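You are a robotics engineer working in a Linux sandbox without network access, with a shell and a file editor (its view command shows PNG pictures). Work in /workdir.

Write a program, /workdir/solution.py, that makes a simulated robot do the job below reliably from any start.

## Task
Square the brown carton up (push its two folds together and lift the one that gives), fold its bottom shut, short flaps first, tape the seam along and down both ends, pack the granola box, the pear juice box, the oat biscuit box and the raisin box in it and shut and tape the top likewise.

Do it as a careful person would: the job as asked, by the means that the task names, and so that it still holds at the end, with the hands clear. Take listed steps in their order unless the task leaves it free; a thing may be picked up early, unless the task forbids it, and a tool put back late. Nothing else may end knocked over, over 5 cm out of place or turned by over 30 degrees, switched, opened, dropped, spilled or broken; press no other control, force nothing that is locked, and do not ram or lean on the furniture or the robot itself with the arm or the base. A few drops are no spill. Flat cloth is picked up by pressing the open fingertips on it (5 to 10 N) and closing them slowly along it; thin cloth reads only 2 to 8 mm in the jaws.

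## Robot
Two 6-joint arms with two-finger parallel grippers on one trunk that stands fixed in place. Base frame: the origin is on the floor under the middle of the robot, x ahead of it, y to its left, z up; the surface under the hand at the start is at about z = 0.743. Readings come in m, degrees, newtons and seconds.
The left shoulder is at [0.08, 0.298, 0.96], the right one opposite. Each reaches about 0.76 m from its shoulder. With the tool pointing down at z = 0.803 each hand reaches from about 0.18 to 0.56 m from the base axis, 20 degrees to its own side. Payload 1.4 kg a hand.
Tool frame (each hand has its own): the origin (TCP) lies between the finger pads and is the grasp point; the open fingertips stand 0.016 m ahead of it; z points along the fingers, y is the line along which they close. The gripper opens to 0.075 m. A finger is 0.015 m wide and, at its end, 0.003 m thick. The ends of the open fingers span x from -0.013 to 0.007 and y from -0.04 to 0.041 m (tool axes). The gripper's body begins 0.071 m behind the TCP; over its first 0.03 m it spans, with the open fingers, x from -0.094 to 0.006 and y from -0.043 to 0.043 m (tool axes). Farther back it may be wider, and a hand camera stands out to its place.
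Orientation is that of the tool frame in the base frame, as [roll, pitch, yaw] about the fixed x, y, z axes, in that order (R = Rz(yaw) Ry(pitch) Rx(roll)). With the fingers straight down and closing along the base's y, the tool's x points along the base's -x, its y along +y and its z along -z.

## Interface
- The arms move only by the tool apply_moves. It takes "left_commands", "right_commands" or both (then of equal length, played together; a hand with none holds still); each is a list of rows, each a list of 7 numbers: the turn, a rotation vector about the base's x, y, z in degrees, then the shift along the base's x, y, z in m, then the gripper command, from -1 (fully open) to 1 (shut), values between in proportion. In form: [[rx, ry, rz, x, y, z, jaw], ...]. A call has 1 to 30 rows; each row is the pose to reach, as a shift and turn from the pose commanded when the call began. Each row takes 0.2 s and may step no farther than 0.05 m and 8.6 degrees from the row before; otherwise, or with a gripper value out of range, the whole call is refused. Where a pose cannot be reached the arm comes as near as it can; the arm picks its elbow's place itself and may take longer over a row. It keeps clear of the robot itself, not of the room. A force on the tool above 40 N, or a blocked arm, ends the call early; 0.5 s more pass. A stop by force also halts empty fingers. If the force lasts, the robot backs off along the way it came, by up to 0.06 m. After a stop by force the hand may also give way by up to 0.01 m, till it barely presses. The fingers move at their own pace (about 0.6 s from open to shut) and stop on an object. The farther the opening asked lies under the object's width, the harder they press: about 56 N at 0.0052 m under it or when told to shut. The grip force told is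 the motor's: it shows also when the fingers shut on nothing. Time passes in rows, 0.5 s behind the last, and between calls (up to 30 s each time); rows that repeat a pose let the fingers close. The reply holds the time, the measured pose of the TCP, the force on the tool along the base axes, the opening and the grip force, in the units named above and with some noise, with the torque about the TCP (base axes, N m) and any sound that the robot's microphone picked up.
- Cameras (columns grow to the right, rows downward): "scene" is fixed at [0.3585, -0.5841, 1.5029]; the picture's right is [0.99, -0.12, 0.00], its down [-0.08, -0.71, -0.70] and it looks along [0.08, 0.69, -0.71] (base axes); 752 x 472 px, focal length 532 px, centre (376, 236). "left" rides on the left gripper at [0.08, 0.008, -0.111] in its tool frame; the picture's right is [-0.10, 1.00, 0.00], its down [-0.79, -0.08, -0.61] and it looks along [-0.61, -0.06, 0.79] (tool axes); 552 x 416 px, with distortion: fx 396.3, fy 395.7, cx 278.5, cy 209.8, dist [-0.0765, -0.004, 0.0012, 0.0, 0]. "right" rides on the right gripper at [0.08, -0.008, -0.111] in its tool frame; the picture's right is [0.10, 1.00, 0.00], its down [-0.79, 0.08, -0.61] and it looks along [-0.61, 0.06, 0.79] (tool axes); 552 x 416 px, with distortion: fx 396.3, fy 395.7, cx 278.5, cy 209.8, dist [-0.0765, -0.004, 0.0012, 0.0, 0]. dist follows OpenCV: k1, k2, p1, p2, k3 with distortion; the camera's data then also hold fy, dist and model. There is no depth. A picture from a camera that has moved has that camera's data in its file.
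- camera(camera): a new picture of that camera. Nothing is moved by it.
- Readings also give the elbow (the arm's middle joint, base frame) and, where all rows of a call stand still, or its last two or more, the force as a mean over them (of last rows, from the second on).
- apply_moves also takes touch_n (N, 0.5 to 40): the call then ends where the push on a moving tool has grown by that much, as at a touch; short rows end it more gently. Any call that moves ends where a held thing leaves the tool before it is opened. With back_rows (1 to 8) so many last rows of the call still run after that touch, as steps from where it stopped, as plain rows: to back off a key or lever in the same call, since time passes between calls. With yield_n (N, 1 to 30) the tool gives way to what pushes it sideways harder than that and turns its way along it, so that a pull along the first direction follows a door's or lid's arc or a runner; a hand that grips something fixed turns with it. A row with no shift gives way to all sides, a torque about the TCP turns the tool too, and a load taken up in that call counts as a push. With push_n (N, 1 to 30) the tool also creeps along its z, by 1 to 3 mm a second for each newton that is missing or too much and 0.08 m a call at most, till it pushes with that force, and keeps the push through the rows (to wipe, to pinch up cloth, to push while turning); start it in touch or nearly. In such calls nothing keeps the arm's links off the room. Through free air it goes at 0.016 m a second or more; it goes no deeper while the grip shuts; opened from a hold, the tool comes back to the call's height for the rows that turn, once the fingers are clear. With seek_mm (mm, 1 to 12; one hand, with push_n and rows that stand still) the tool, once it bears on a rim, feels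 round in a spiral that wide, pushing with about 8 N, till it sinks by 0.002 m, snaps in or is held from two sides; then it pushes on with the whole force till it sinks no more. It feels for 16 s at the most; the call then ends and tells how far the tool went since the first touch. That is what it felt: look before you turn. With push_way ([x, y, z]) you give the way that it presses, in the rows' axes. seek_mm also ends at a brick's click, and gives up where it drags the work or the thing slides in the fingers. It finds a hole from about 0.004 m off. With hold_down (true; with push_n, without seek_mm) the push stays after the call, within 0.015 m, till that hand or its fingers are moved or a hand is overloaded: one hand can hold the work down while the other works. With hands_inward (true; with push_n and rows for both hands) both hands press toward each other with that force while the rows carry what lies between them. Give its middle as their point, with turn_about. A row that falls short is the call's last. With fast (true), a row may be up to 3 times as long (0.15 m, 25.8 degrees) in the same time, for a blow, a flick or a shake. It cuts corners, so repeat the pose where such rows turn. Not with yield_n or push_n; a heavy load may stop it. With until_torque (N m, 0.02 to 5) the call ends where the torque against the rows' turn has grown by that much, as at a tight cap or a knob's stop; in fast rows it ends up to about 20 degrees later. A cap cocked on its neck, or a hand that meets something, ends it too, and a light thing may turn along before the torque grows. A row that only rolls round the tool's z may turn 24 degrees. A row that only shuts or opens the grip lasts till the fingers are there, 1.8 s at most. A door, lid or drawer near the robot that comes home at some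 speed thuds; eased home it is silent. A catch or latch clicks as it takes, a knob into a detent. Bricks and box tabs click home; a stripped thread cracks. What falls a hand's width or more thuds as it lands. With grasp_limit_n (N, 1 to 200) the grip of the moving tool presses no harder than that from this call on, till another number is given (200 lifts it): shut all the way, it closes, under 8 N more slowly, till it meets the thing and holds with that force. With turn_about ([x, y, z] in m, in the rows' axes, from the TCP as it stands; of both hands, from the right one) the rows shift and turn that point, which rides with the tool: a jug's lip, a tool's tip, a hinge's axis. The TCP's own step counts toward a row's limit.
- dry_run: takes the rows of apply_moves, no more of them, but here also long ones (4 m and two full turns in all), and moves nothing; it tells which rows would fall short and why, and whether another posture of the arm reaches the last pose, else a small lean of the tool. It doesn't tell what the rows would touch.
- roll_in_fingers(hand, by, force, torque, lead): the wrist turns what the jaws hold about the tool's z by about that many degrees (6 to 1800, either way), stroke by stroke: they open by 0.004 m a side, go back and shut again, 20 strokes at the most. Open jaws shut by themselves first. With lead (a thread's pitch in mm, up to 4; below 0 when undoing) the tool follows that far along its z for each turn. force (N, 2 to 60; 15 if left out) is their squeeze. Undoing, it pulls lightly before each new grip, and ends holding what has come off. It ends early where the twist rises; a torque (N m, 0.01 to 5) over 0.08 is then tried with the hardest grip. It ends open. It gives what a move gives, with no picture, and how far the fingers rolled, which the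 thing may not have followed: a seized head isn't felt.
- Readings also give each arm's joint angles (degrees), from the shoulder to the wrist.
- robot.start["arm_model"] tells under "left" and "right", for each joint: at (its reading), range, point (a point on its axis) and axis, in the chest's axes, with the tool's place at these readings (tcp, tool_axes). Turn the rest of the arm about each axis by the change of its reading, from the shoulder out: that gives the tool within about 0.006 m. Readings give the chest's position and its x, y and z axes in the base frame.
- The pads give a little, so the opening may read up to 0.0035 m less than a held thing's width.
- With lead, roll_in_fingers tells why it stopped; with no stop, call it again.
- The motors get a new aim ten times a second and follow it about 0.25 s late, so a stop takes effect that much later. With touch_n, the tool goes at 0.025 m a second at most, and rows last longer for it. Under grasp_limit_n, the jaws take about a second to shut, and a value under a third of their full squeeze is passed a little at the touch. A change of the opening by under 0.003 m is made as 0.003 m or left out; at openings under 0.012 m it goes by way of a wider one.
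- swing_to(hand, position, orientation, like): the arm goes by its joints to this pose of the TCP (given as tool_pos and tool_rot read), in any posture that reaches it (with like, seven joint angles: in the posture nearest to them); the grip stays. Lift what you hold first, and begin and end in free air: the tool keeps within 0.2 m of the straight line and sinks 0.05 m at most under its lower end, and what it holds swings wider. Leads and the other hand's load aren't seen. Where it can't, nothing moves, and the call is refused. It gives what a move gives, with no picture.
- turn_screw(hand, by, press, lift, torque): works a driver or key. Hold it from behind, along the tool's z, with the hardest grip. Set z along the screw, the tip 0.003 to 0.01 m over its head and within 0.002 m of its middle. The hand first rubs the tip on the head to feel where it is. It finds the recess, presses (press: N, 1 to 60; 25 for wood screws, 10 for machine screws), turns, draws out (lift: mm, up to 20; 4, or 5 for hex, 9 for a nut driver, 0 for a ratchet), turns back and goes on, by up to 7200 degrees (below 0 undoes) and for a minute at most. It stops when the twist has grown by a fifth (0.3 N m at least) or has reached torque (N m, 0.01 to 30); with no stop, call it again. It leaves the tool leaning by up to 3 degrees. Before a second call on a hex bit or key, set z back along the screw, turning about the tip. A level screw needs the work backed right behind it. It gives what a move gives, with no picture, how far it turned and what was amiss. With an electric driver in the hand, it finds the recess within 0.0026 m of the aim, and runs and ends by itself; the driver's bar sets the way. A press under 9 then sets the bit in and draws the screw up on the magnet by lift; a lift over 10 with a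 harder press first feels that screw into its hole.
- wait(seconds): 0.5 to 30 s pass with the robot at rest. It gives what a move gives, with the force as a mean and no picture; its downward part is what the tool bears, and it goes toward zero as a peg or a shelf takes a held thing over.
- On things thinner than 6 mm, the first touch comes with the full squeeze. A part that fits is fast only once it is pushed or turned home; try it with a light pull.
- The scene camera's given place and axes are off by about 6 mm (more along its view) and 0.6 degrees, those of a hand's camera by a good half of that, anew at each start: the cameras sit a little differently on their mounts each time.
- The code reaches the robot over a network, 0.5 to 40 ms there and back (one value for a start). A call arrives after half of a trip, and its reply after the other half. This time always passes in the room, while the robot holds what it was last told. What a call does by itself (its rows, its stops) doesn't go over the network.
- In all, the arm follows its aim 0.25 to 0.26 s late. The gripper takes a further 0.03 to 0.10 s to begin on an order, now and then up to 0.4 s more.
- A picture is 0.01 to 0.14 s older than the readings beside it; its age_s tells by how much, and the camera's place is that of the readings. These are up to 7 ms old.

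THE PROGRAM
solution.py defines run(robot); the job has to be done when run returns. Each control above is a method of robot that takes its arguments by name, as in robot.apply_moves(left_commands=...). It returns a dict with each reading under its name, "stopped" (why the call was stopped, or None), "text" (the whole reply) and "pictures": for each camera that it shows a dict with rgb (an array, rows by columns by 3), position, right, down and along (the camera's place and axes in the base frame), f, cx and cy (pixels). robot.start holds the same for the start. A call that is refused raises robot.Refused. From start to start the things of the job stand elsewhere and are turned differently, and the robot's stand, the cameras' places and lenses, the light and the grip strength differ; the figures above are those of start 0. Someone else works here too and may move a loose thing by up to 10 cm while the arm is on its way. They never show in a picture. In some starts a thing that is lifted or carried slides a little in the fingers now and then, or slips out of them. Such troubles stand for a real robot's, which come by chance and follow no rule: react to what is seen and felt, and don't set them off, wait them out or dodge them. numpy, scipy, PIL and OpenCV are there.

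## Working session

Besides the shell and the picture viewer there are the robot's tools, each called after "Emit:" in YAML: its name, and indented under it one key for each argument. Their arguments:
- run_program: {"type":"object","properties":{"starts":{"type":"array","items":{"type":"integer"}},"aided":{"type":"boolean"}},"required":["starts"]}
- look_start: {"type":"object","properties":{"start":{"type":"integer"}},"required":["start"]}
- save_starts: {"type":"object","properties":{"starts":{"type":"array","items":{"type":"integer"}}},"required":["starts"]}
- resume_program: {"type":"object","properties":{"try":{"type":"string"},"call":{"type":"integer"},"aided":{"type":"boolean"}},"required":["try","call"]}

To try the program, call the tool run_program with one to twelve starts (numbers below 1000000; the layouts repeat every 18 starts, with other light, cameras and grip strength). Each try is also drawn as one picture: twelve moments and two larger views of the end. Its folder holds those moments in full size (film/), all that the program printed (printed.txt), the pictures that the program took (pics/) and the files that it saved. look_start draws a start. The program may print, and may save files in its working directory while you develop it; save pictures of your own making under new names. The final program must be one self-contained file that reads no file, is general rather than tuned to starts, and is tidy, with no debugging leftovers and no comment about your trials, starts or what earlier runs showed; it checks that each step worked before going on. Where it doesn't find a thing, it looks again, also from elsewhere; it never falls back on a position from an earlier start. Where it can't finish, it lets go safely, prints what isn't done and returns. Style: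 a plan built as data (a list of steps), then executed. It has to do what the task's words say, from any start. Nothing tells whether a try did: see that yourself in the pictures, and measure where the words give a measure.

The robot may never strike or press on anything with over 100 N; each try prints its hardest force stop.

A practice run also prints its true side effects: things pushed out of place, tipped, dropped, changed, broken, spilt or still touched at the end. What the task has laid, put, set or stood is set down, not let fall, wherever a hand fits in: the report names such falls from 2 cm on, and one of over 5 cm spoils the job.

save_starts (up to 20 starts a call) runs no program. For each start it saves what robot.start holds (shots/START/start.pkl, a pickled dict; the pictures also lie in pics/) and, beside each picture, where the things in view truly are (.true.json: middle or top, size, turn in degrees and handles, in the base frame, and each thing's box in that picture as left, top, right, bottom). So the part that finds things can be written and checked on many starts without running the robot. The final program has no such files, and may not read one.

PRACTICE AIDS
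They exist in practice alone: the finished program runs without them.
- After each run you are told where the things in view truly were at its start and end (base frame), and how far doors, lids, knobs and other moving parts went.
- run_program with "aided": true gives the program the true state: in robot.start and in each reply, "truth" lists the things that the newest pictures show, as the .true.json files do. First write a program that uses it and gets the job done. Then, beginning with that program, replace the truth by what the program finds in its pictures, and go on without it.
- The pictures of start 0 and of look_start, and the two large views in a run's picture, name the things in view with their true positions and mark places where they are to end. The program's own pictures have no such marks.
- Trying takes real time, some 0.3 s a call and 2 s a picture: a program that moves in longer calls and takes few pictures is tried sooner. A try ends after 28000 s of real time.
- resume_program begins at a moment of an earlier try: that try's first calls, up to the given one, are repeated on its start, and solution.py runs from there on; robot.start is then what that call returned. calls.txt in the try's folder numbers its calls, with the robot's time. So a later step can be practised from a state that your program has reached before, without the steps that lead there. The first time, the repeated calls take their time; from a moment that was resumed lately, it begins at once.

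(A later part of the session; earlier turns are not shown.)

```bash
cd /workdir && cat src/j_handle.py && cat src/f_bench.py
```

```text
# ---------------------------------------------------------------- picking things up and putting them down

@dataclass
class Grasp:
    """The tool's pose in the frame of the thing that it holds."""
    p: np.ndarray
    R: np.ndarray

    def __getitem__(self, index):
        return Grasp(self.p[index], self.R[index])

    def on(self, place, yaw):
        return Aim(place + turned(Rz(yaw), self.p), Rz(yaw) @ self.R, point=ZERO)

    def in_tool(self, point):
        return (point - self.p) @ self.R


def jaws_for(thing):
    """How wide the jaws read on a thing, how far they open for it and how hard they may press."""
    if thing.name == GUN:
        return HANDLE_SIZE[1], 0.06, 200
    return thing.size[1] - 0.003, FULL_OPENING, 12


def load_of(thing, grasp):
    """A held thing's weight, its centre of mass and the balls that cover it, in the tool frame."""
    if thing.name == GUN:
        balls = [(ROLL, 0.06, 0.015), (ROLLER + vec(-0.016, 0.01, 0), 0.034, 0.04),
                 (HANDLE - 0.04 * EX, 0.025, 0.02), (HANDLE + 0.01 * EX, 0.025, 0.02)]
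        weight, middle = 3.5, vec(0.02, 0, ROLL[2])
    else:
        weight, middle, radius = 0.8, thing.size / 2 * UP, thing.size.min() / 2
        corners = vec(*combinations((-1, 0, 1), (-1, 1), (-1, 1))) * (thing.size / 2 - radius)
        balls = [(middle + corner, radius + 0.002, 0.025) for corner in np.unique(corners, axis=0)]
    return weight, grasp.in_tool(middle), [(*grasp.in_tool(centre), radius, leeway) for centre, radius, leeway in balls]


def lifted(aim):
    return aim.shifted(0.055 * UP - 0.01 * aim.R[..., 2])


def ease_of(bench, hand, thing, grasp):
    """The room to spare for taking a thing with a grasp, or for putting it down."""
    aim, obstacles = grasp.on(thing.place, thing.yaw), bench.obstacles(thing.name)
    return bench.robot.comfort(hand, [(aim, obstacles), (lifted(aim), obstacles)], jaws_for(thing)[1])


def hover_over(bench, hand, aim):
    """A pose near a grasp from which the hand's camera looks down on what is to be grasped."""
    rise, back, lean = combinations((0.07, 0.1, 0.13, 0.17, 0.21), np.arange(12) * 0.03, range(-30, 51, 10))
    aims = Aim(aim.p + rise[:, None] * UP + back[:, None] * unit(aim.R[:, 0] * LEVEL), aim.R @ Ry(lean), point=ZERO)
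    sight = unit(aim.p - aims.p - aims.R @ CAMERA)
    poor = norm(sight - aims.R @ vec(-0.5, 0, 0.866)) + np.maximum(sight[:, 2] + 0.75, 0)
    spare = bench.robot.comfort(hand, [(aims, bench.obstacles())], FULL_OPENING)
    merit = np.minimum(spare, ENOUGH) + 10 * np.minimum(spare, 0.008)
    return aims[np.argmax(merit - 0.03 * poor - 0.05 * np.abs(rise - 0.1) - 0.02 * back)]


def look_at(bench, hand, name, aim=None):
    """Find a thing from close by; where it is not in sight, search for it."""
    place, opening = bench.things[name].place, jaws_for(bench.things[name])[1]
    aim = aim or Aim(place + 0.03 * UP, slant(heading(place - ARM_BASE[hand]), 60))
    poses = {OTHER[hand]: bench.resting(OTHER[hand]), hand: hover_over(bench, hand, aim)}
    bench.robot.travel(bench.obstacles(), opening, **poses)
    if not bench.spot(name, [bench.view(hand), bench.view('scene')]):
        if not bench.search(name):
            raise Failed(f'the {name} is not found')
        bench.robot.travel(bench.obstacles(), opening, **poses)


def still_there(bench, thing):
    """Make sure that a thing which a hand is about to touch was last seen where the plan has it."""
    seen = bench.things[thing.name]
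    if norm(seen.place - thing.place) > 0.024 or abs(seen.yaw - thing.yaw) > 10 or seen.stance != thing.stance:
        raise Failed(f'the {thing.name} has been moved')
    return seen


def sits_in_jaws(bench, hand, name):
    return abs(bench.robot.opening(hand) - jaws_for(bench.things[name])[0]) < 0.005


def let_go(bench, name, opening=None):
    hand, _ = bench.held.pop(name)
    bench.robot.arms[hand].carry()
    bench.robot.grip(**{hand: opening or jaws_for(bench.things[name])[1]})


def pick_up(bench, hand, name, grasp):
    """Look at a thing closely, take it with a grasp and lift it off the table."""
    robot, thing = bench.robot, bench.things[name]
    _, opening, squeeze = jaws_for(thing)
    look_at(bench, hand, name, grasp.on(thing.place, thing.yaw))
    thing = still_there(bench, thing)
    aim = grasp.on(thing.place, thing.yaw)
    robot.travel(bench.obstacles(name), **{hand: lifted(aim)})
    robot.settle(hand)
    bench.spot(name, [bench.view(hand), bench.view('scene')])
    still_there(bench, thing)
    robot.move(step=0.005, touch=20, **{hand: aim})
    robot.grip(squeeze, **{hand: 0.0})
    if not sits_in_jaws(bench, hand, name):
        robot.grip(**{hand: opening})
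        raise Failed(f'the {name} does not sit in the jaws')
    robot.arms[hand].carry(*load_of(thing, grasp))
    bench.held[name] = hand, grasp
    robot.move(step=0.02, **{hand: lifted(aim)})


def lower(robot, hand, down):
    """Lower a held thing toward an aim until something bears it."""
    above = robot.aim(hand)
    for share in np.linspace(0, 1, above.rows_to(down, 0.013, 90) + 1)[1:]:
        robot.move(step=0.007, **{hand: above.toward(down, share)})
        if (robot.place(hand) - robot.aim(hand).p)[2] > 0.012:
            return


def put_down(bench, hand, grasp, goal):
    """Set the held thing down as `goal` and let it go."""
    robot, aim = bench.robot, grasp.on(goal.place, goal.yaw)
    robot.travel(bench.obstacles(goal.name), pace=0.7, **{hand: lifted(aim)})
    robot.settle(hand)
    robot.move(step=0.008, rest=2, **{hand: aim.shifted(-0.002 * UP)})
    bench.things[goal.name] = goal
    let_go(bench, goal.name)
    robot.move(**{hand: lifted(aim)})


# ---------------------------------------------------------------- the bench: what is where

NOMINAL_TABLE = 0.74
CAMERAS = ('left', 'right', 'scene')
# The stops of a look round: where the left and the right arm point, and how far the wrists are bent down.
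TOUR = [(50, 45, 85), (20, 15, 85), (-10, -20, 85), (-35, -55, 85), (-60, -85, 85), (35, -120, 86),
        (15, -55, 62), (-20, -10, 62), (-42, 30, 85)]


class Bench:
    """The robot, its eyes and what they have found."""

    def __init__(self, api):
        self.robot, self.eyes = Robot(api), Eyes()
        self.things, self.table, self.carton, self.gun_home = {}, None, None, None
        self.z = NOMINAL_TABLE
        self.last_seen = None                      # the carton as the latest pictures showed it
        self.held = {}                             # for a thing in the jaws: the hand and its grasp
        self.strip_laid = False                    # whether a strip of tape is on and has yet to be looked over
        self.packed = {}                           # the boxes in the carton, in the carton's axes

    def imagined(self, *boxes):
        """A copy to try things out on, with no boxes on the table but those given."""
        bench = copy.copy(self)
        bench.robot = copy.copy(self.robot)
        bench.robot.arms = {hand: copy.copy(arm) for hand, arm in self.robot.arms.items()}
        bench.things = {thing.name: thing for thing in (*self.things.values(), *boxes)
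                        if thing.name not in BOXES or any(thing is box for box in boxes)}
        return bench

    def loose_boxes(self):
        return sorted((self.things[name] for name in BOXES if name in self.things),
                      key=lambda box: norm(box.place - ARM_BASE['left']))

    def from_edge(self, points):
        """How far inside the table's outline points lie."""
        return np.min(self.table.size[:2] / 2 - np.abs((points - self.table.centre) @ self.table.R)[..., :2], axis=-1)

    def free_round(self, carton, on_table=True):
        """How far a carton stays from the things on the table and from toppling off it."""
        feet = carton.place + turned(Rz(carton.yaw), direction(np.arange(0, 360, 90)) * vec(0.07, carton.half_extent()[1], 0))
        return min(self.from_edge(feet).min() + 0.01 if on_table else 1.0,
                   distance_to(self.surroundings()[1:], carton.outline() + 0.02 * UP).min())

    def surroundings(self, *without):
        """Blocks for the table and the things on it, apart from the carton."""
        top = Block(vec(0.5, 0, self.z - 0.25), np.eye(3), vec(3, 3, 0.5), touchable=True)
        return [top] + [block for name, thing in self.things.items() if name not in without for block in thing.blocks()]

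    def obstacles(self, *without):
        carton = self.carton.blocks() if self.carton else []
        return self.surroundings(*without) + [replace(block, touchable=False) for block in carton]

    def view(self, camera):
        robot = self.robot
        balls = [np.c_[arm.balls(arm.q)[:2]] for hand, arm in robot.arms.items() if hand != camera]
        hand = (inverse(camera, *robot.reading(camera))[0], robot.opening(camera)) if camera in SIDE else ()
        view = View(camera, robot.picture(camera), np.vstack(balls), *hand)
        view.tones -= self.eyes.white[camera]
        self.eyes.adjust(view)
        return view

    def lookout(self, hand, target, aside=0.0):
        """A pose high above the table from which a hand's camera sees the target past its fingers."""
        azimuth = heading(target - ARM_BASE[hand]) + aside
        arm = self.robot.arms[hand]
        aims = arm.aim_at(really(hand, vec(azimuth, -15, np.arange(72, 114, 3), 85, 0, 0), arm.offsets))
        sight = unit(target - aims.p - aims.R @ CAMERA)
        return aims[np.argmax(np.sum(sight * (aims.R @ vec(-0.48, 0, 0.88)), axis=-1))]

    def resting(self, hand):
        return self.lookout(hand, vec(0.3, 0.65 * SIDE[hand], self.z))

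    def tour(self, obstacles):
        """Pictures of the whole table, each time from slightly different places."""
        robot, views, aside = self.robot, [], self.robot.random.uniform(-5, 5)
        for stop, (*azimuths, wrist) in enumerate(TOUR):
            robot.travel(obstacles, 0.0, **{hand: robot.arms[hand].aim_at(vec(azimuth + aside, -8, 103, wrist, 0, 0))
                                            for hand, azimuth in zip(SIDE, azimuths)})
            views += [self.view(camera) for camera in (SIDE if stop % 4 else CAMERAS)]
        return views

    def survey(self):
        """Look the whole table over, and learn how the cameras and the hands are off."""
        self.eyes = Eyes()
        things, self.table = self.eyes.survey(self.tour(self.obstacles()), self.z)
        missing = [name for name in (FLAT, GUN, *BOXES) if name not in things]
        if missing:
            raise Failed(f'not found: {", ".join(missing)}')
        flat = things.pop(FLAT)
        self.things, self.z, self.gun_home = things, flat.place[2], things[GUN]
        self.carton = self.last_seen = Carton(flat.place, wrap(flat.yaw + 90))
        for hand, arm in self.robot.arms.items():
            arm.offsets = self.eyes.faults[hand][6:]
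            arm.start_from(arm.command.p, arm.command.R)

    def fit_carton(self, views, guess, doubt):
        if not guess.flat:
            return guess.fitted(views, doubt, self.eyes.doubt(views))
        (flat,), fit = self.eyes.fit_things(views, [Thing(FLAT, guess.place, guess.yaw - 90)], doubt[:2])
        return replace(guess, place=flat.place, yaw=flat.yaw + 90), fit

    def glance(self, doubt, guesses=None, flaps=()):
        """Find the carton in pictures taken from where the hands are; the flaps named may stand at any angle."""
        def best(attempts, credit=1.0):
            for attempt in attempts:
                carton, fit = self.fit_carton(views, *attempt)
                results.append((credit * fit.evidence * fit.support, carton, fit))
            return max(results, key=lambda result: result[0])[1:]

        views, results = [self.view(camera) for camera in CAMERAS], []
        guesses = (guesses or [self.carton]) + ([] if self.last_seen.tip == self.carton.tip else [self.last_seen])
        carton, fit = best((guess, doubt) for guess in guesses)
        for reach, guess in itertools.product((0.07, 0.15), {guess.tip: guess for guess in guesses[::-1]}.values()):
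            if fit.support < (0.62 if carton.flat else 0.5):
                carton, fit = best((replace(guess.moved(reach * vec(x, y, 0)), yaw=guess.yaw + 20 * turn), (0.025, 10, *doubt[2:]))
                                   for x, y, turn in itertools.product((-1, 0, 1), repeat=3))
        for name in flaps:
            carton, fit = best([(carton.folded(**{name: angle}), (0.004, 1, 1, 5)) for angle in np.arange(-15.0, 91, 15)], 0.96)
        if fit.support < 0.38:
            raise Failed('the carton does not look as expected')
        self.carton = self.last_seen = replace(carton, place=carton.place * LEVEL + self.z * UP)
        for view, error in zip(views, fit.errors):
            view.correct(error)
        return views, fit

    def look(self, doubt=(0.02, 6, 2, 6), guesses=None, flaps=()):
        """Draw both hands back and find the carton."""
        self.robot.travel(self.obstacles(), FULL_OPENING, **{hand: self.lookout(hand, self.carton.centre) for hand in SIDE})
        return self.glance(doubt, guesses, flaps)

    def spot(self, name, views):
        """Whether a thing is found in some pictures."""
        known = self.things[name]
        for view in views:
            view.ignore(self.carton.panels()[:0 if self.carton.flat else None])
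        thing = self.eyes.locate(views, known, self.z)
        if thing:
            self.things[name] = replace(thing, place=thing.place * LEVEL + self.z * UP,
                                        yaw=known.yaw + wrap(thing.yaw - known.yaw, 360 if name == GUN else 180))
        return thing is not None

    def search(self, name):
        """Whether a thing is found anywhere on the table."""
        self.things[name] = replace(self.things[name], tumbled=True)
        return self.spot(name, self.tour(self.obstacles(name)))
```

```bash
cd /workdir && cat src/g_shift.py src/h_square.py && cat runs/149_start239/out.txt; cat runs/142_start240/printed.txt | head -40; cat mk.py
```

```text
# ---------------------------------------------------------------- moving the carton between two fingertips

ENOUGH = 0.02       # room to spare beyond which one posture is as good as another
HOLDABLE = 0.005    # the least room with which the fingertips hold the carton well


def slips(aims):
    """Which fingertips would meet the card with their narrow side, which does not grip."""
    return np.abs(aims.R[..., 0] @ unit(aims.force)) > 0.2


def side_of(carton, bearing, aside):
    """Where a fingertip meets the side of the carton that faces a bearing, and which way it pushes."""
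    height = 0.0 if carton.flat else carton.centre[2] - carton.place[2] + 0.02 * abs(cos(carton.tip))
    spot = Rz(bearing) @ vec(1, aside, 0) * (carton if carton.flat else replace(carton, skew=0.0)).half_extent()
    return carton.place + Rz(carton.yaw) @ spot + height * UP, -direction(carton.yaw + bearing)


def two_tip_hold(bench, path, bearing, aside=0.0):
    """The best way for both hands to hold the carton along a path, the left one on the side facing a bearing."""
    robot, stages, least = bench.robot, [{} for _ in path], 1.0
    swivel, dip, roll, share = combinations(range(-90, 91, 15), (25, 40, 55, 70, 85), (0, 180), (0, 0.5, 1))
    for hand, facing in (('left', bearing), ('right', bearing + 180)):
        tests = []
        for carton, stage in zip(path, stages):
            spot, inward = side_of(carton, facing, aside * SIDE[hand])
            R = slant(path[0].yaw + facing + 180 + swivel + share * (carton.yaw - path[0].yaw), dip)
            other = robot.arms['left'].joints(stage['left'])[0] if stage else None
            aims = Aim(spot, R @ Rz(heading(inward @ R) + 90 + roll), inward)
            tests.append((aims, bench.surroundings() + carton.blocks(), other))
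        ends = [(aims.shifted(-0.03 * aims.force), *rest) for aims, *rest in (tests[0], tests[-1])]
        spare = robot.comfort(hand, tests + ends, 0.0)
        # A tip that leans into its push rises as the wrist gives, and would slip over a flat carton.
        awkward = np.abs(cos(swivel) * sin(2 * dip)) / 100 if path[0].flat else np.abs(dip - 45) / 30000
        best = np.argmax(np.minimum(spare, ENOUGH) - awkward - np.abs(swivel) / 30000)
        least = min(least, spare[best], bench.from_edge(ends[0][0].p) if path[0].flat else 1.0)
        for stage, (aims, *_) in zip(stages, tests):
            stage[hand] = aims[best]
    return least, stages


def miss_between(carton, goal):
    return norm((carton.place - goal.place) * LEVEL) + 0.003 * abs(carton.yaw - goal.yaw)


def plan_shift(bench, goal):
    """The path that brings the carton nearest to the goal in one hold, and the hands' aims along it."""
    start, things = bench.carton, bench.surroundings()[1:]
    spots = [replace(goal, place=goal.place + vec(x, y, 0)) for x, y in ((0, 0), (-0.06, 0), (-0.1, 0.06))]
    paths = [[start.toward(spot, shift * min(1, k * haste), turn * k ** haste) for k in np.linspace(0, 1, 5)]
             for spot in spots for shift, turn, haste in zip(*combinations((1, 0.5), (1, 0.65, 0.35, 0), (1, 2)))]
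    options, asides = [], (0, 0.65, -0.65) if start.flat else (0,)
    bearings = (90, 0, 180) if start.flat or start.tip != -90 else (90,)
    for path in sorted(paths, key=lambda path: miss_between(path[-1], goal)):
        gaps = [distance_to(things, carton.outline() + 0.01 * UP).min() for carton in path]
        if (min(gaps) < min(0.008, gaps[0] - 0.003) or bench.from_edge(path[-1].place) < 0.06
                or miss_between(path[-1], goal) > 0.9 * miss_between(start, goal)):
            continue
        for aside, bearing in itertools.product(asides, bearings):
            options.append((*two_tip_hold(bench, path, bearing, aside), path))
            if options[-1][0] > (3 if start.flat else 1) * HOLDABLE:
                return options[-1][1:]
    if not options or max(option[0] for option in options) < 0:
        raise Cramped('there is no way to slide the carton')
    return max(options, key=lambda option: option[0])[1:]


def each(stage, change):
    return {hand: change(aim) for hand, aim in stage.items()}


def land_on_table(bench, stage):
    """Bring shut fingertips down on the table; gives how far above their aims they come to rest."""
    robot = bench.robot
    robot.travel(bench.obstacles(), 0.0, **each(stage, lambda aim: aim.shifted(0.07 * UP)))
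    robot.move(step=0.012, rest=0, **each(stage, lambda aim: aim.shifted(0.035 * UP)))
    robot.move(step=0.004, rest=2, **each(stage, lambda aim: aim.shifted(-0.008 * UP)))
    return {hand: (robot.place(hand) - aim.p) * UP for hand, aim in stage.items()}


def shift_carton(bench, goal):
    """Slide and turn the carton on the table, as far toward the goal as one hold allows."""
    robot, carton = bench.robot, bench.carton
    stages, path = plan_shift(bench, replace(carton, place=goal.place, yaw=goal.yaw))
    beside = each(stages[0], lambda aim: aim.shifted(-0.028 * aim.force))
    if carton.flat:
        rise = land_on_table(bench, beside)
        stages = [{hand: aim.shifted(rise[hand], aim.force) for hand, aim in stage.items()} for stage in stages]
    else:
        robot.travel(bench.obstacles(), 0.0, **beside)
    squeeze, press = (7, 3 * UP) if carton.flat else (3.5 + 2.5 * carton.based + len(bench.packed), ZERO)
    held = [each(stage, lambda aim: replace(aim, force=squeeze * aim.force - press)) for stage in stages]
    robot.follow([each(held[0], lambda aim: replace(aim, force=share * aim.force)) for share in np.linspace(0, 1, 8)], step=0.005)
    off, inward = {hand: robot.place(hand) - held[0][hand].p for hand in SIDE}, stages[0]['left'].force
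    shoved = sum(off.values()) / 2 @ inward * inward
    ends = {hand: held[-1][hand].p + Rz(path[-1].yaw - carton.yaw) @ (off[hand] - shoved) for hand in SIDE}
    bench.carton = path[-1]
    robot.follow(held[1:], step=0.014)
    for _ in range(3):
        lag = {hand: (ends[hand] - robot.place(hand)) * LEVEL for hand in SIDE}
        if not 0.004 < max(map(norm, lag.values())) < 0.07:
            break
        robot.move(step=0.008, **{hand: robot.aim(hand).shifted(lag[hand], robot.aim(hand).force) for hand in SIDE})
    robot.move(step=0.012, **each(stages[-1], lambda aim: aim.shifted(-0.03 * aim.force)))
    robot.move(rest=0, **each(stages[-1], lambda aim: aim.shifted(0.03 * (UP - aim.force))))
    bench.look()


# ---------------------------------------------------------------- squaring the carton and turning it

FOLDING_PLACE, TAPING_PLACE = (0.43, -0.06, 0), (0.43, -0.15, 46)      # x, y and yaw that suit the arms
PADDLE = vec(0.006, 0, 0.012)      # the narrow side of the shut fingertips
RUN_UP = 0.035                     # how far the right hand comes, pushing the carton up to the left one at the last
OUT_OF_SQUARE = 24                 # as much skew as the short flaps take out when they are folded


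def at_folds(flat, wall, force=0.0, gap=0.0):
    """Aims at both folds of a carton that lay flat, once its right wall has risen by an angle."""
    R = Rz(flat.yaw)
    left = flat.place + R @ vec(0, 0.207, 0)
    right = flat.place + R @ vec(0, -0.037 - gap - 0.17 * cos(wall), 0.17 * sin(wall))
    push = unit(left - right) * force
    paddle = R @ Rx(max(-25, 8 - 0.35 * wall)) @ Ry(-0.15 * wall) @ slant(0.2 * max(0, wall - 60) - 75, 90)
    wrist_roll = inverse('right', right - paddle @ PADDLE, paddle)[0][5]
    paddle = paddle @ Rz(np.clip(Q_MAX[5] - 11 - wrist_roll, -0.3 * wall, 0))
    return {'left': Aim(left, R @ slant(-65, 42, -70), -push * LEVEL - 7 * UP),
            'right': Aim(right - 0.006 * UP * min(1, wall / 8), paddle, push - 4 * UP * (wall == 0), PADDLE)}


def spring_open(robot, stages):
    """Push the folds together and lift the right one until the carton gives."""
    def span():
        return norm(robot.place('left') - robot.place('right'))

    robot.follow(stages(*((0, force) for force in np.linspace(0, 8, 14))), step=0.004)
    at_first = span()
    if at_first < 0.38:
        raise Failed('the fingertips miss the folds')
    for lift, force in ((8, 30), (12, 33), (16, 36)):
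        pressing = [(lift, force - less) for less in (20, 10, 5, 2, *[0] * 6)]
        robot.follow(stages(*pressing, (lift + 4, force - 4), (lift + 8, force - 10), (lift + 14, 15), (36, 10)), step=0.012)
        if span() > at_first + 0.03:
            robot.halt('they no longer push')
        if span() < 0.33:
            raise Failed('a fingertip slips off its fold')
        if span() < at_first - 0.009:
            return
        robot.follow(stages((20, 10), (0, 8)), step=0.012)
    raise Failed('the carton does not give')


def raise_walls(bench, flat):
    """Bring the lying carton's short walls upright, with the left fingertip as a stop at its lower fold."""
    robot, leftward = bench.robot, flat.R[:, 1]
    begin = 0 if bench.carton.flat else max(0, 80 + bench.carton.skew)
    rise = land_on_table(bench, at_folds(flat, begin, gap=RUN_UP))

    def stages(*schedule):
        return [{hand: aim.shifted(rise[hand] * (hand == 'left' or wall == 0), aim.force)
                 for hand, aim in at_folds(flat, wall, force).items()} for wall, force in schedule]

    if begin < 5:
        spring_open(robot, stages)
    else:
        robot.follow(stages((begin, 3)), step=0.005)
    bench.carton = replace(flat.moved(0.085 * leftward), skew=10.0)
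    robot.follow(stages(*((wall, 10 - 0.06 * wall) for wall in np.linspace(max(begin, 42), 100, 7))), step=0.012)
    robot.move(right=replace(robot.aim('right'), force=2 * leftward - 8 * UP))        # or its bottom would slide out
    robot.move(left=[robot.aim('left').shifted(away * leftward + up * UP)
                     for away, up in ((0.02, 0.01), (0.05, 0.07), (0.15, 0.18))])


def set_creases(bench, flat):
    """Push the right wall well past upright and hold it there, so that it springs back to square."""
    robot, leftward = bench.robot, flat.R[:, 1]

    def paddle(wall, slide=0.025, force=ZERO):
        return replace(at_folds(flat.moved(slide * leftward), wall)['right'], force=force)

    robot.move(right=[paddle(105 + 35 * k ** 1.2, 0.04 * k - 0.015, -7 * UP) for k in np.linspace(0, 1, 5)], step=0.012, rest=25)
    bench.carton = replace(flat.moved(0.15 * leftward), skew=0.0)
    robot.move(right=[paddle(wall) for wall in np.linspace(135, 70, 5)], step=0.01)
    robot.move(right=robot.aim('right').shifted(0.03 * UP - 0.05 * leftward))


def flattened(carton):
    """Where a lying carton would be if it fell flat and were pushed a little to the left."""
    return replace(carton.moved((0.012 - WIDTH / 2 * (1 + sin(carton.skew))) * carton.R[:, 1]), skew=FOLDED_FLAT)


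def room_to_square(bench, carton):
    flat, leftward = flattened(carton), carton.R[:, 1]
    tube = replace(flat.moved(0.15 * leftward), skew=0.0)
    stages = [at_folds(flat, 0, gap=RUN_UP), *(at_folds(flat, wall) for wall in (0, 50, 100, 140))]
    things = bench.surroundings()[1:]
    arms = [bench.robot.comfort(hand, [(stage[hand].shifted(-0.01 * UP), things) for stage in stages], 0.0)[0] for hand in SIDE]
    spare = min(*arms, bench.free_round(flat.moved(0.09 * leftward), on_table=False), bench.free_round(tube))
    return spare if spare < 0 else min(spare, max(room_to_stand(bench, tube), 0.002))


def square_up(bench):
    if bench.carton.flat:
        bring_carton(bench, (0.45, -0.2, 0), room_to_square)
    if bench.carton.skew < -OUT_OF_SQUARE:
        flat = flattened(bench.carton)
        raise_walls(bench, flat)
        set_creases(bench, flat)
        guesses = [replace(bench.carton.moved(slid * flat.R[:, 1]), skew=skew)
                   for slid in (0, 0.1) for skew in (0.0, -15.0, -35.0, -55.0)]
        bench.look((0.02, 6, 6, 2), guesses + [flat])
    if bench.carton.skew < -OUT_OF_SQUARE:
        raise Failed('the carton springs back')


def pinch_flap(bench, hand, before, pinch):
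    robot = bench.robot
    robot.travel(bench.obstacles(), 0.05, **{OTHER[hand]: bench.resting(OTHER[hand]), hand: before})
    robot.settle(hand)
    robot.move(step=0.015, **{hand: pinch})
    robot.grip(**{hand: 0.0})
    if not 0.001 < robot.opening(hand) < 0.01:
        robot.grip(**{hand: 0.05})
        raise Failed('the flap is not between the fingers')


def on_far_flap(carton, hand, pitch, out=0.0):
    """A hand's aim for pinching the far long flap; its fingers are pitched as if the carton were."""
    side = SIDE[hand]
    return Aim(carton.at(WIDTH / 2, -0.06 * side, HEIGHT / 2 + FLAP - 0.022 + out),
               Rz(carton.yaw) @ Ry(pitch) @ Rx(30 * side) @ Rz(90 * side), point=ZERO)


def raising(hand, lying, standing):
    """A hand's aims for standing the carton up: before the pinch, along the arc, down, and after it."""
    start, end, z = on_far_flap(lying, hand, 103), on_far_flap(standing, hand, 169), lying.place[2]
    aims = [on_far_flap(lying, hand, 110, 0.05).shifted(0.008 * UP)]
    for k in np.linspace(0, 1, 9):
        p = (start.p + (end.p - 0.027 * standing.R[:, 0] - start.p) * k * k) * LEVEL
        aims.append(replace(start.toward(end, k), p=p + (z + (end.p[2] - z) * sin(70 * k) + (start.p[2] - z) * cos(70 * k)) * UP))
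    return aims + [end.shifted(-0.007 * standing.R[:, 0]),
                   on_far_flap(standing, hand, 160).shifted(standing.R @ vec(-0.027, 0.05 * SIDE[hand], 0.06))]


def plan_raising(bench, lying):
    """The room to spare, the hand that stands the carton up, and where: as near as may be to where it is folded."""
    nearest, best = replace(lying.moved(-0.03 * direction(lying.yaw)), tip=0.0), (-1.0, None, None)
    for share, (hand, x, y) in itertools.product((1, 0.5, 0), (('right', 0.41, -0.07), ('left', 0.38, 0.01))):
        standing = nearest.toward(replace(nearest, place=vec(x, y, bench.z), yaw=0.0), share, share)
        other = bench.robot.arms[OTHER[hand]].solve(bench.resting(OTHER[hand]))
        stages = [(aim, bench.surroundings(), other) for aim in raising(hand, lying, standing)[::2]]
        spare = min(bench.free_round(standing), bench.free_round(replace(lying.toward(standing, 0.4, 0.4), tip=lying.tip)) + 0.005,
                    bench.robot.comfort(hand, stages, 0.05)[0])
        best = max(best, (spare, hand, standing), key=lambda option: option[0])
        if spare > 0.016:
            break
    return best


def room_to_stand(bench, lying):
    return plan_raising(bench, lying)[0]


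def stand_up(bench):
    """Lift the lying carton by its upper flap until it stands with that end up."""
    robot = bench.robot
    if bench.carton.tip:
        bring_carton(bench, (bench.carton.place[0], -0.07, 0), room_to_stand)
        _, hand, standing = plan_raising(bench, bench.carton)
        before, pinch, *arc, down, after = raising(hand, bench.carton, standing)
        pinch_flap(bench, hand, before, pinch)
        robot.relax(hand)
        bench.carton = standing
        robot.move(turn=5, step=0.02, rest=0, **{hand: arc})
        robot.move(step=0.008, rest=2, **{hand: down})
        robot.grip(**{hand: 0.05})
        robot.move(**{hand: after})
        bench.look()
    if bench.carton.tip:
        raise Failed('the carton still lies on its side')
start miss [0. 0. 0.] F [-0.5, 0.9, 18.7] op 0.0 R [0.2255, 0.107, 0.9919]  carton [0.487, -0.097, 0.796] | carton left wall [0.341, -0.069, 0.796]
az -150.55745552437185 dip 23.619394528415093 tip [0.068 0.052 0.055] y [ 0.406  0.277 -0.871]
gun away miss [-0. -0. -0.] F [0.6, 0.7, 19.8] op 0.0 R [0.3346, -0.558, 0.8602] heard: snap carton [0.487, -0.097, 0.796] | carton left wall [0.341, -0.069, 0.796]
eased miss [-0. -1.  6.] F [3.0, 0.5, 2.4] op 0.0 R [0.3357, -0.5587, 0.8613]  carton [0.487, -0.097, 0.796] | carton left wall [0.341, -0.069, 0.796]
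dip 45 roll -70 miss [ 3. -7. 10.] F [-8.1, 4.0, -0.7] op 0.0 R [0.3358, -0.5587, 0.8613]  carton [0.488, -0.097, 0.796] | carton left wall [0.341, -0.069, 0.796]
   up miss [ 4. -4.  5.] F [-5.5, 3.4, -1.5] op 0.0 R [0.3358, -0.5587, 0.8613]  carton [0.488, -0.097, 0.796] | carton left wall [0.341, -0.069, 0.796]
square the carton up: there is no place on the table for this work
square the carton up: there is no place on the table for this work
square the carton up: there is no place on the table for this work
square the carton up: there is no place on the table for this work
square the carton up: there is no place on the table for this work
square the carton up: there is no place on the table for this work
square the carton up: there is no place on the table for this work
square the carton up: there is no place on the table for this work
square the carton up: there is no place on the table for this work
square the carton up: there is no place on the table for this work
Not done: square the carton up; draw the tape gun within reach; stand the carton up, bottom uppermost; fold the short bottom flaps; fold the long bottom flaps; tape the bottom; turn the carton over; pack a box; pack a box; pack a box; pack a box; fold the short top flaps; fold the long top flaps; tape the top; put the tape gun back
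import sys,pickle,glob,json,zlib,os,numpy as np
# [UNTIL=mark] mk.py exp START | mk.py exp runNo[_startN] markName  -> solution.py (experiment) + offline reach check; prints the call to resume from
s=''.join(open(f).read() for f in sorted(glob.glob('src/[a-y]_*.py')))+open('dev/harness.py').read()+''.join(open('dev/%s.py'%e).read() for e in sys.argv[1].split(','))
L=None
if len(sys.argv)>3:
    d=glob.glob('runs/%s*'%sys.argv[2])[0]; n=int(d.split('start')[1])
    L=[x for x in pickle.load(open(d+'/log.pkl','rb')) if x[0]==sys.argv[3]][-1]
    c=[l.split() for l in open(d+'/calls.txt') if l[0].isdigit()]
    print(d,[x[0] for x in c if abs(float(x[1])-L[1])<0.11 and x[3]!='camera'])
    s+='\nSTATE=%r\n'%((os.environ.get('AS',L[0]),zlib.compress(L[2])),)
    if sys.argv[3].startswith('fail'): s+='RECOVER=1\n'
else: n=int(sys.argv[2])
if os.environ.get('UNTIL'): s+='\nUNTIL=%r\n'%os.environ['UNTIL']
open('solution.py','w').write(s)
if os.environ.get('NOFAKE'): sys.exit()
import solution as S
exec(open('dev/fake.py').read())
S.run(Fake(n,L))
```

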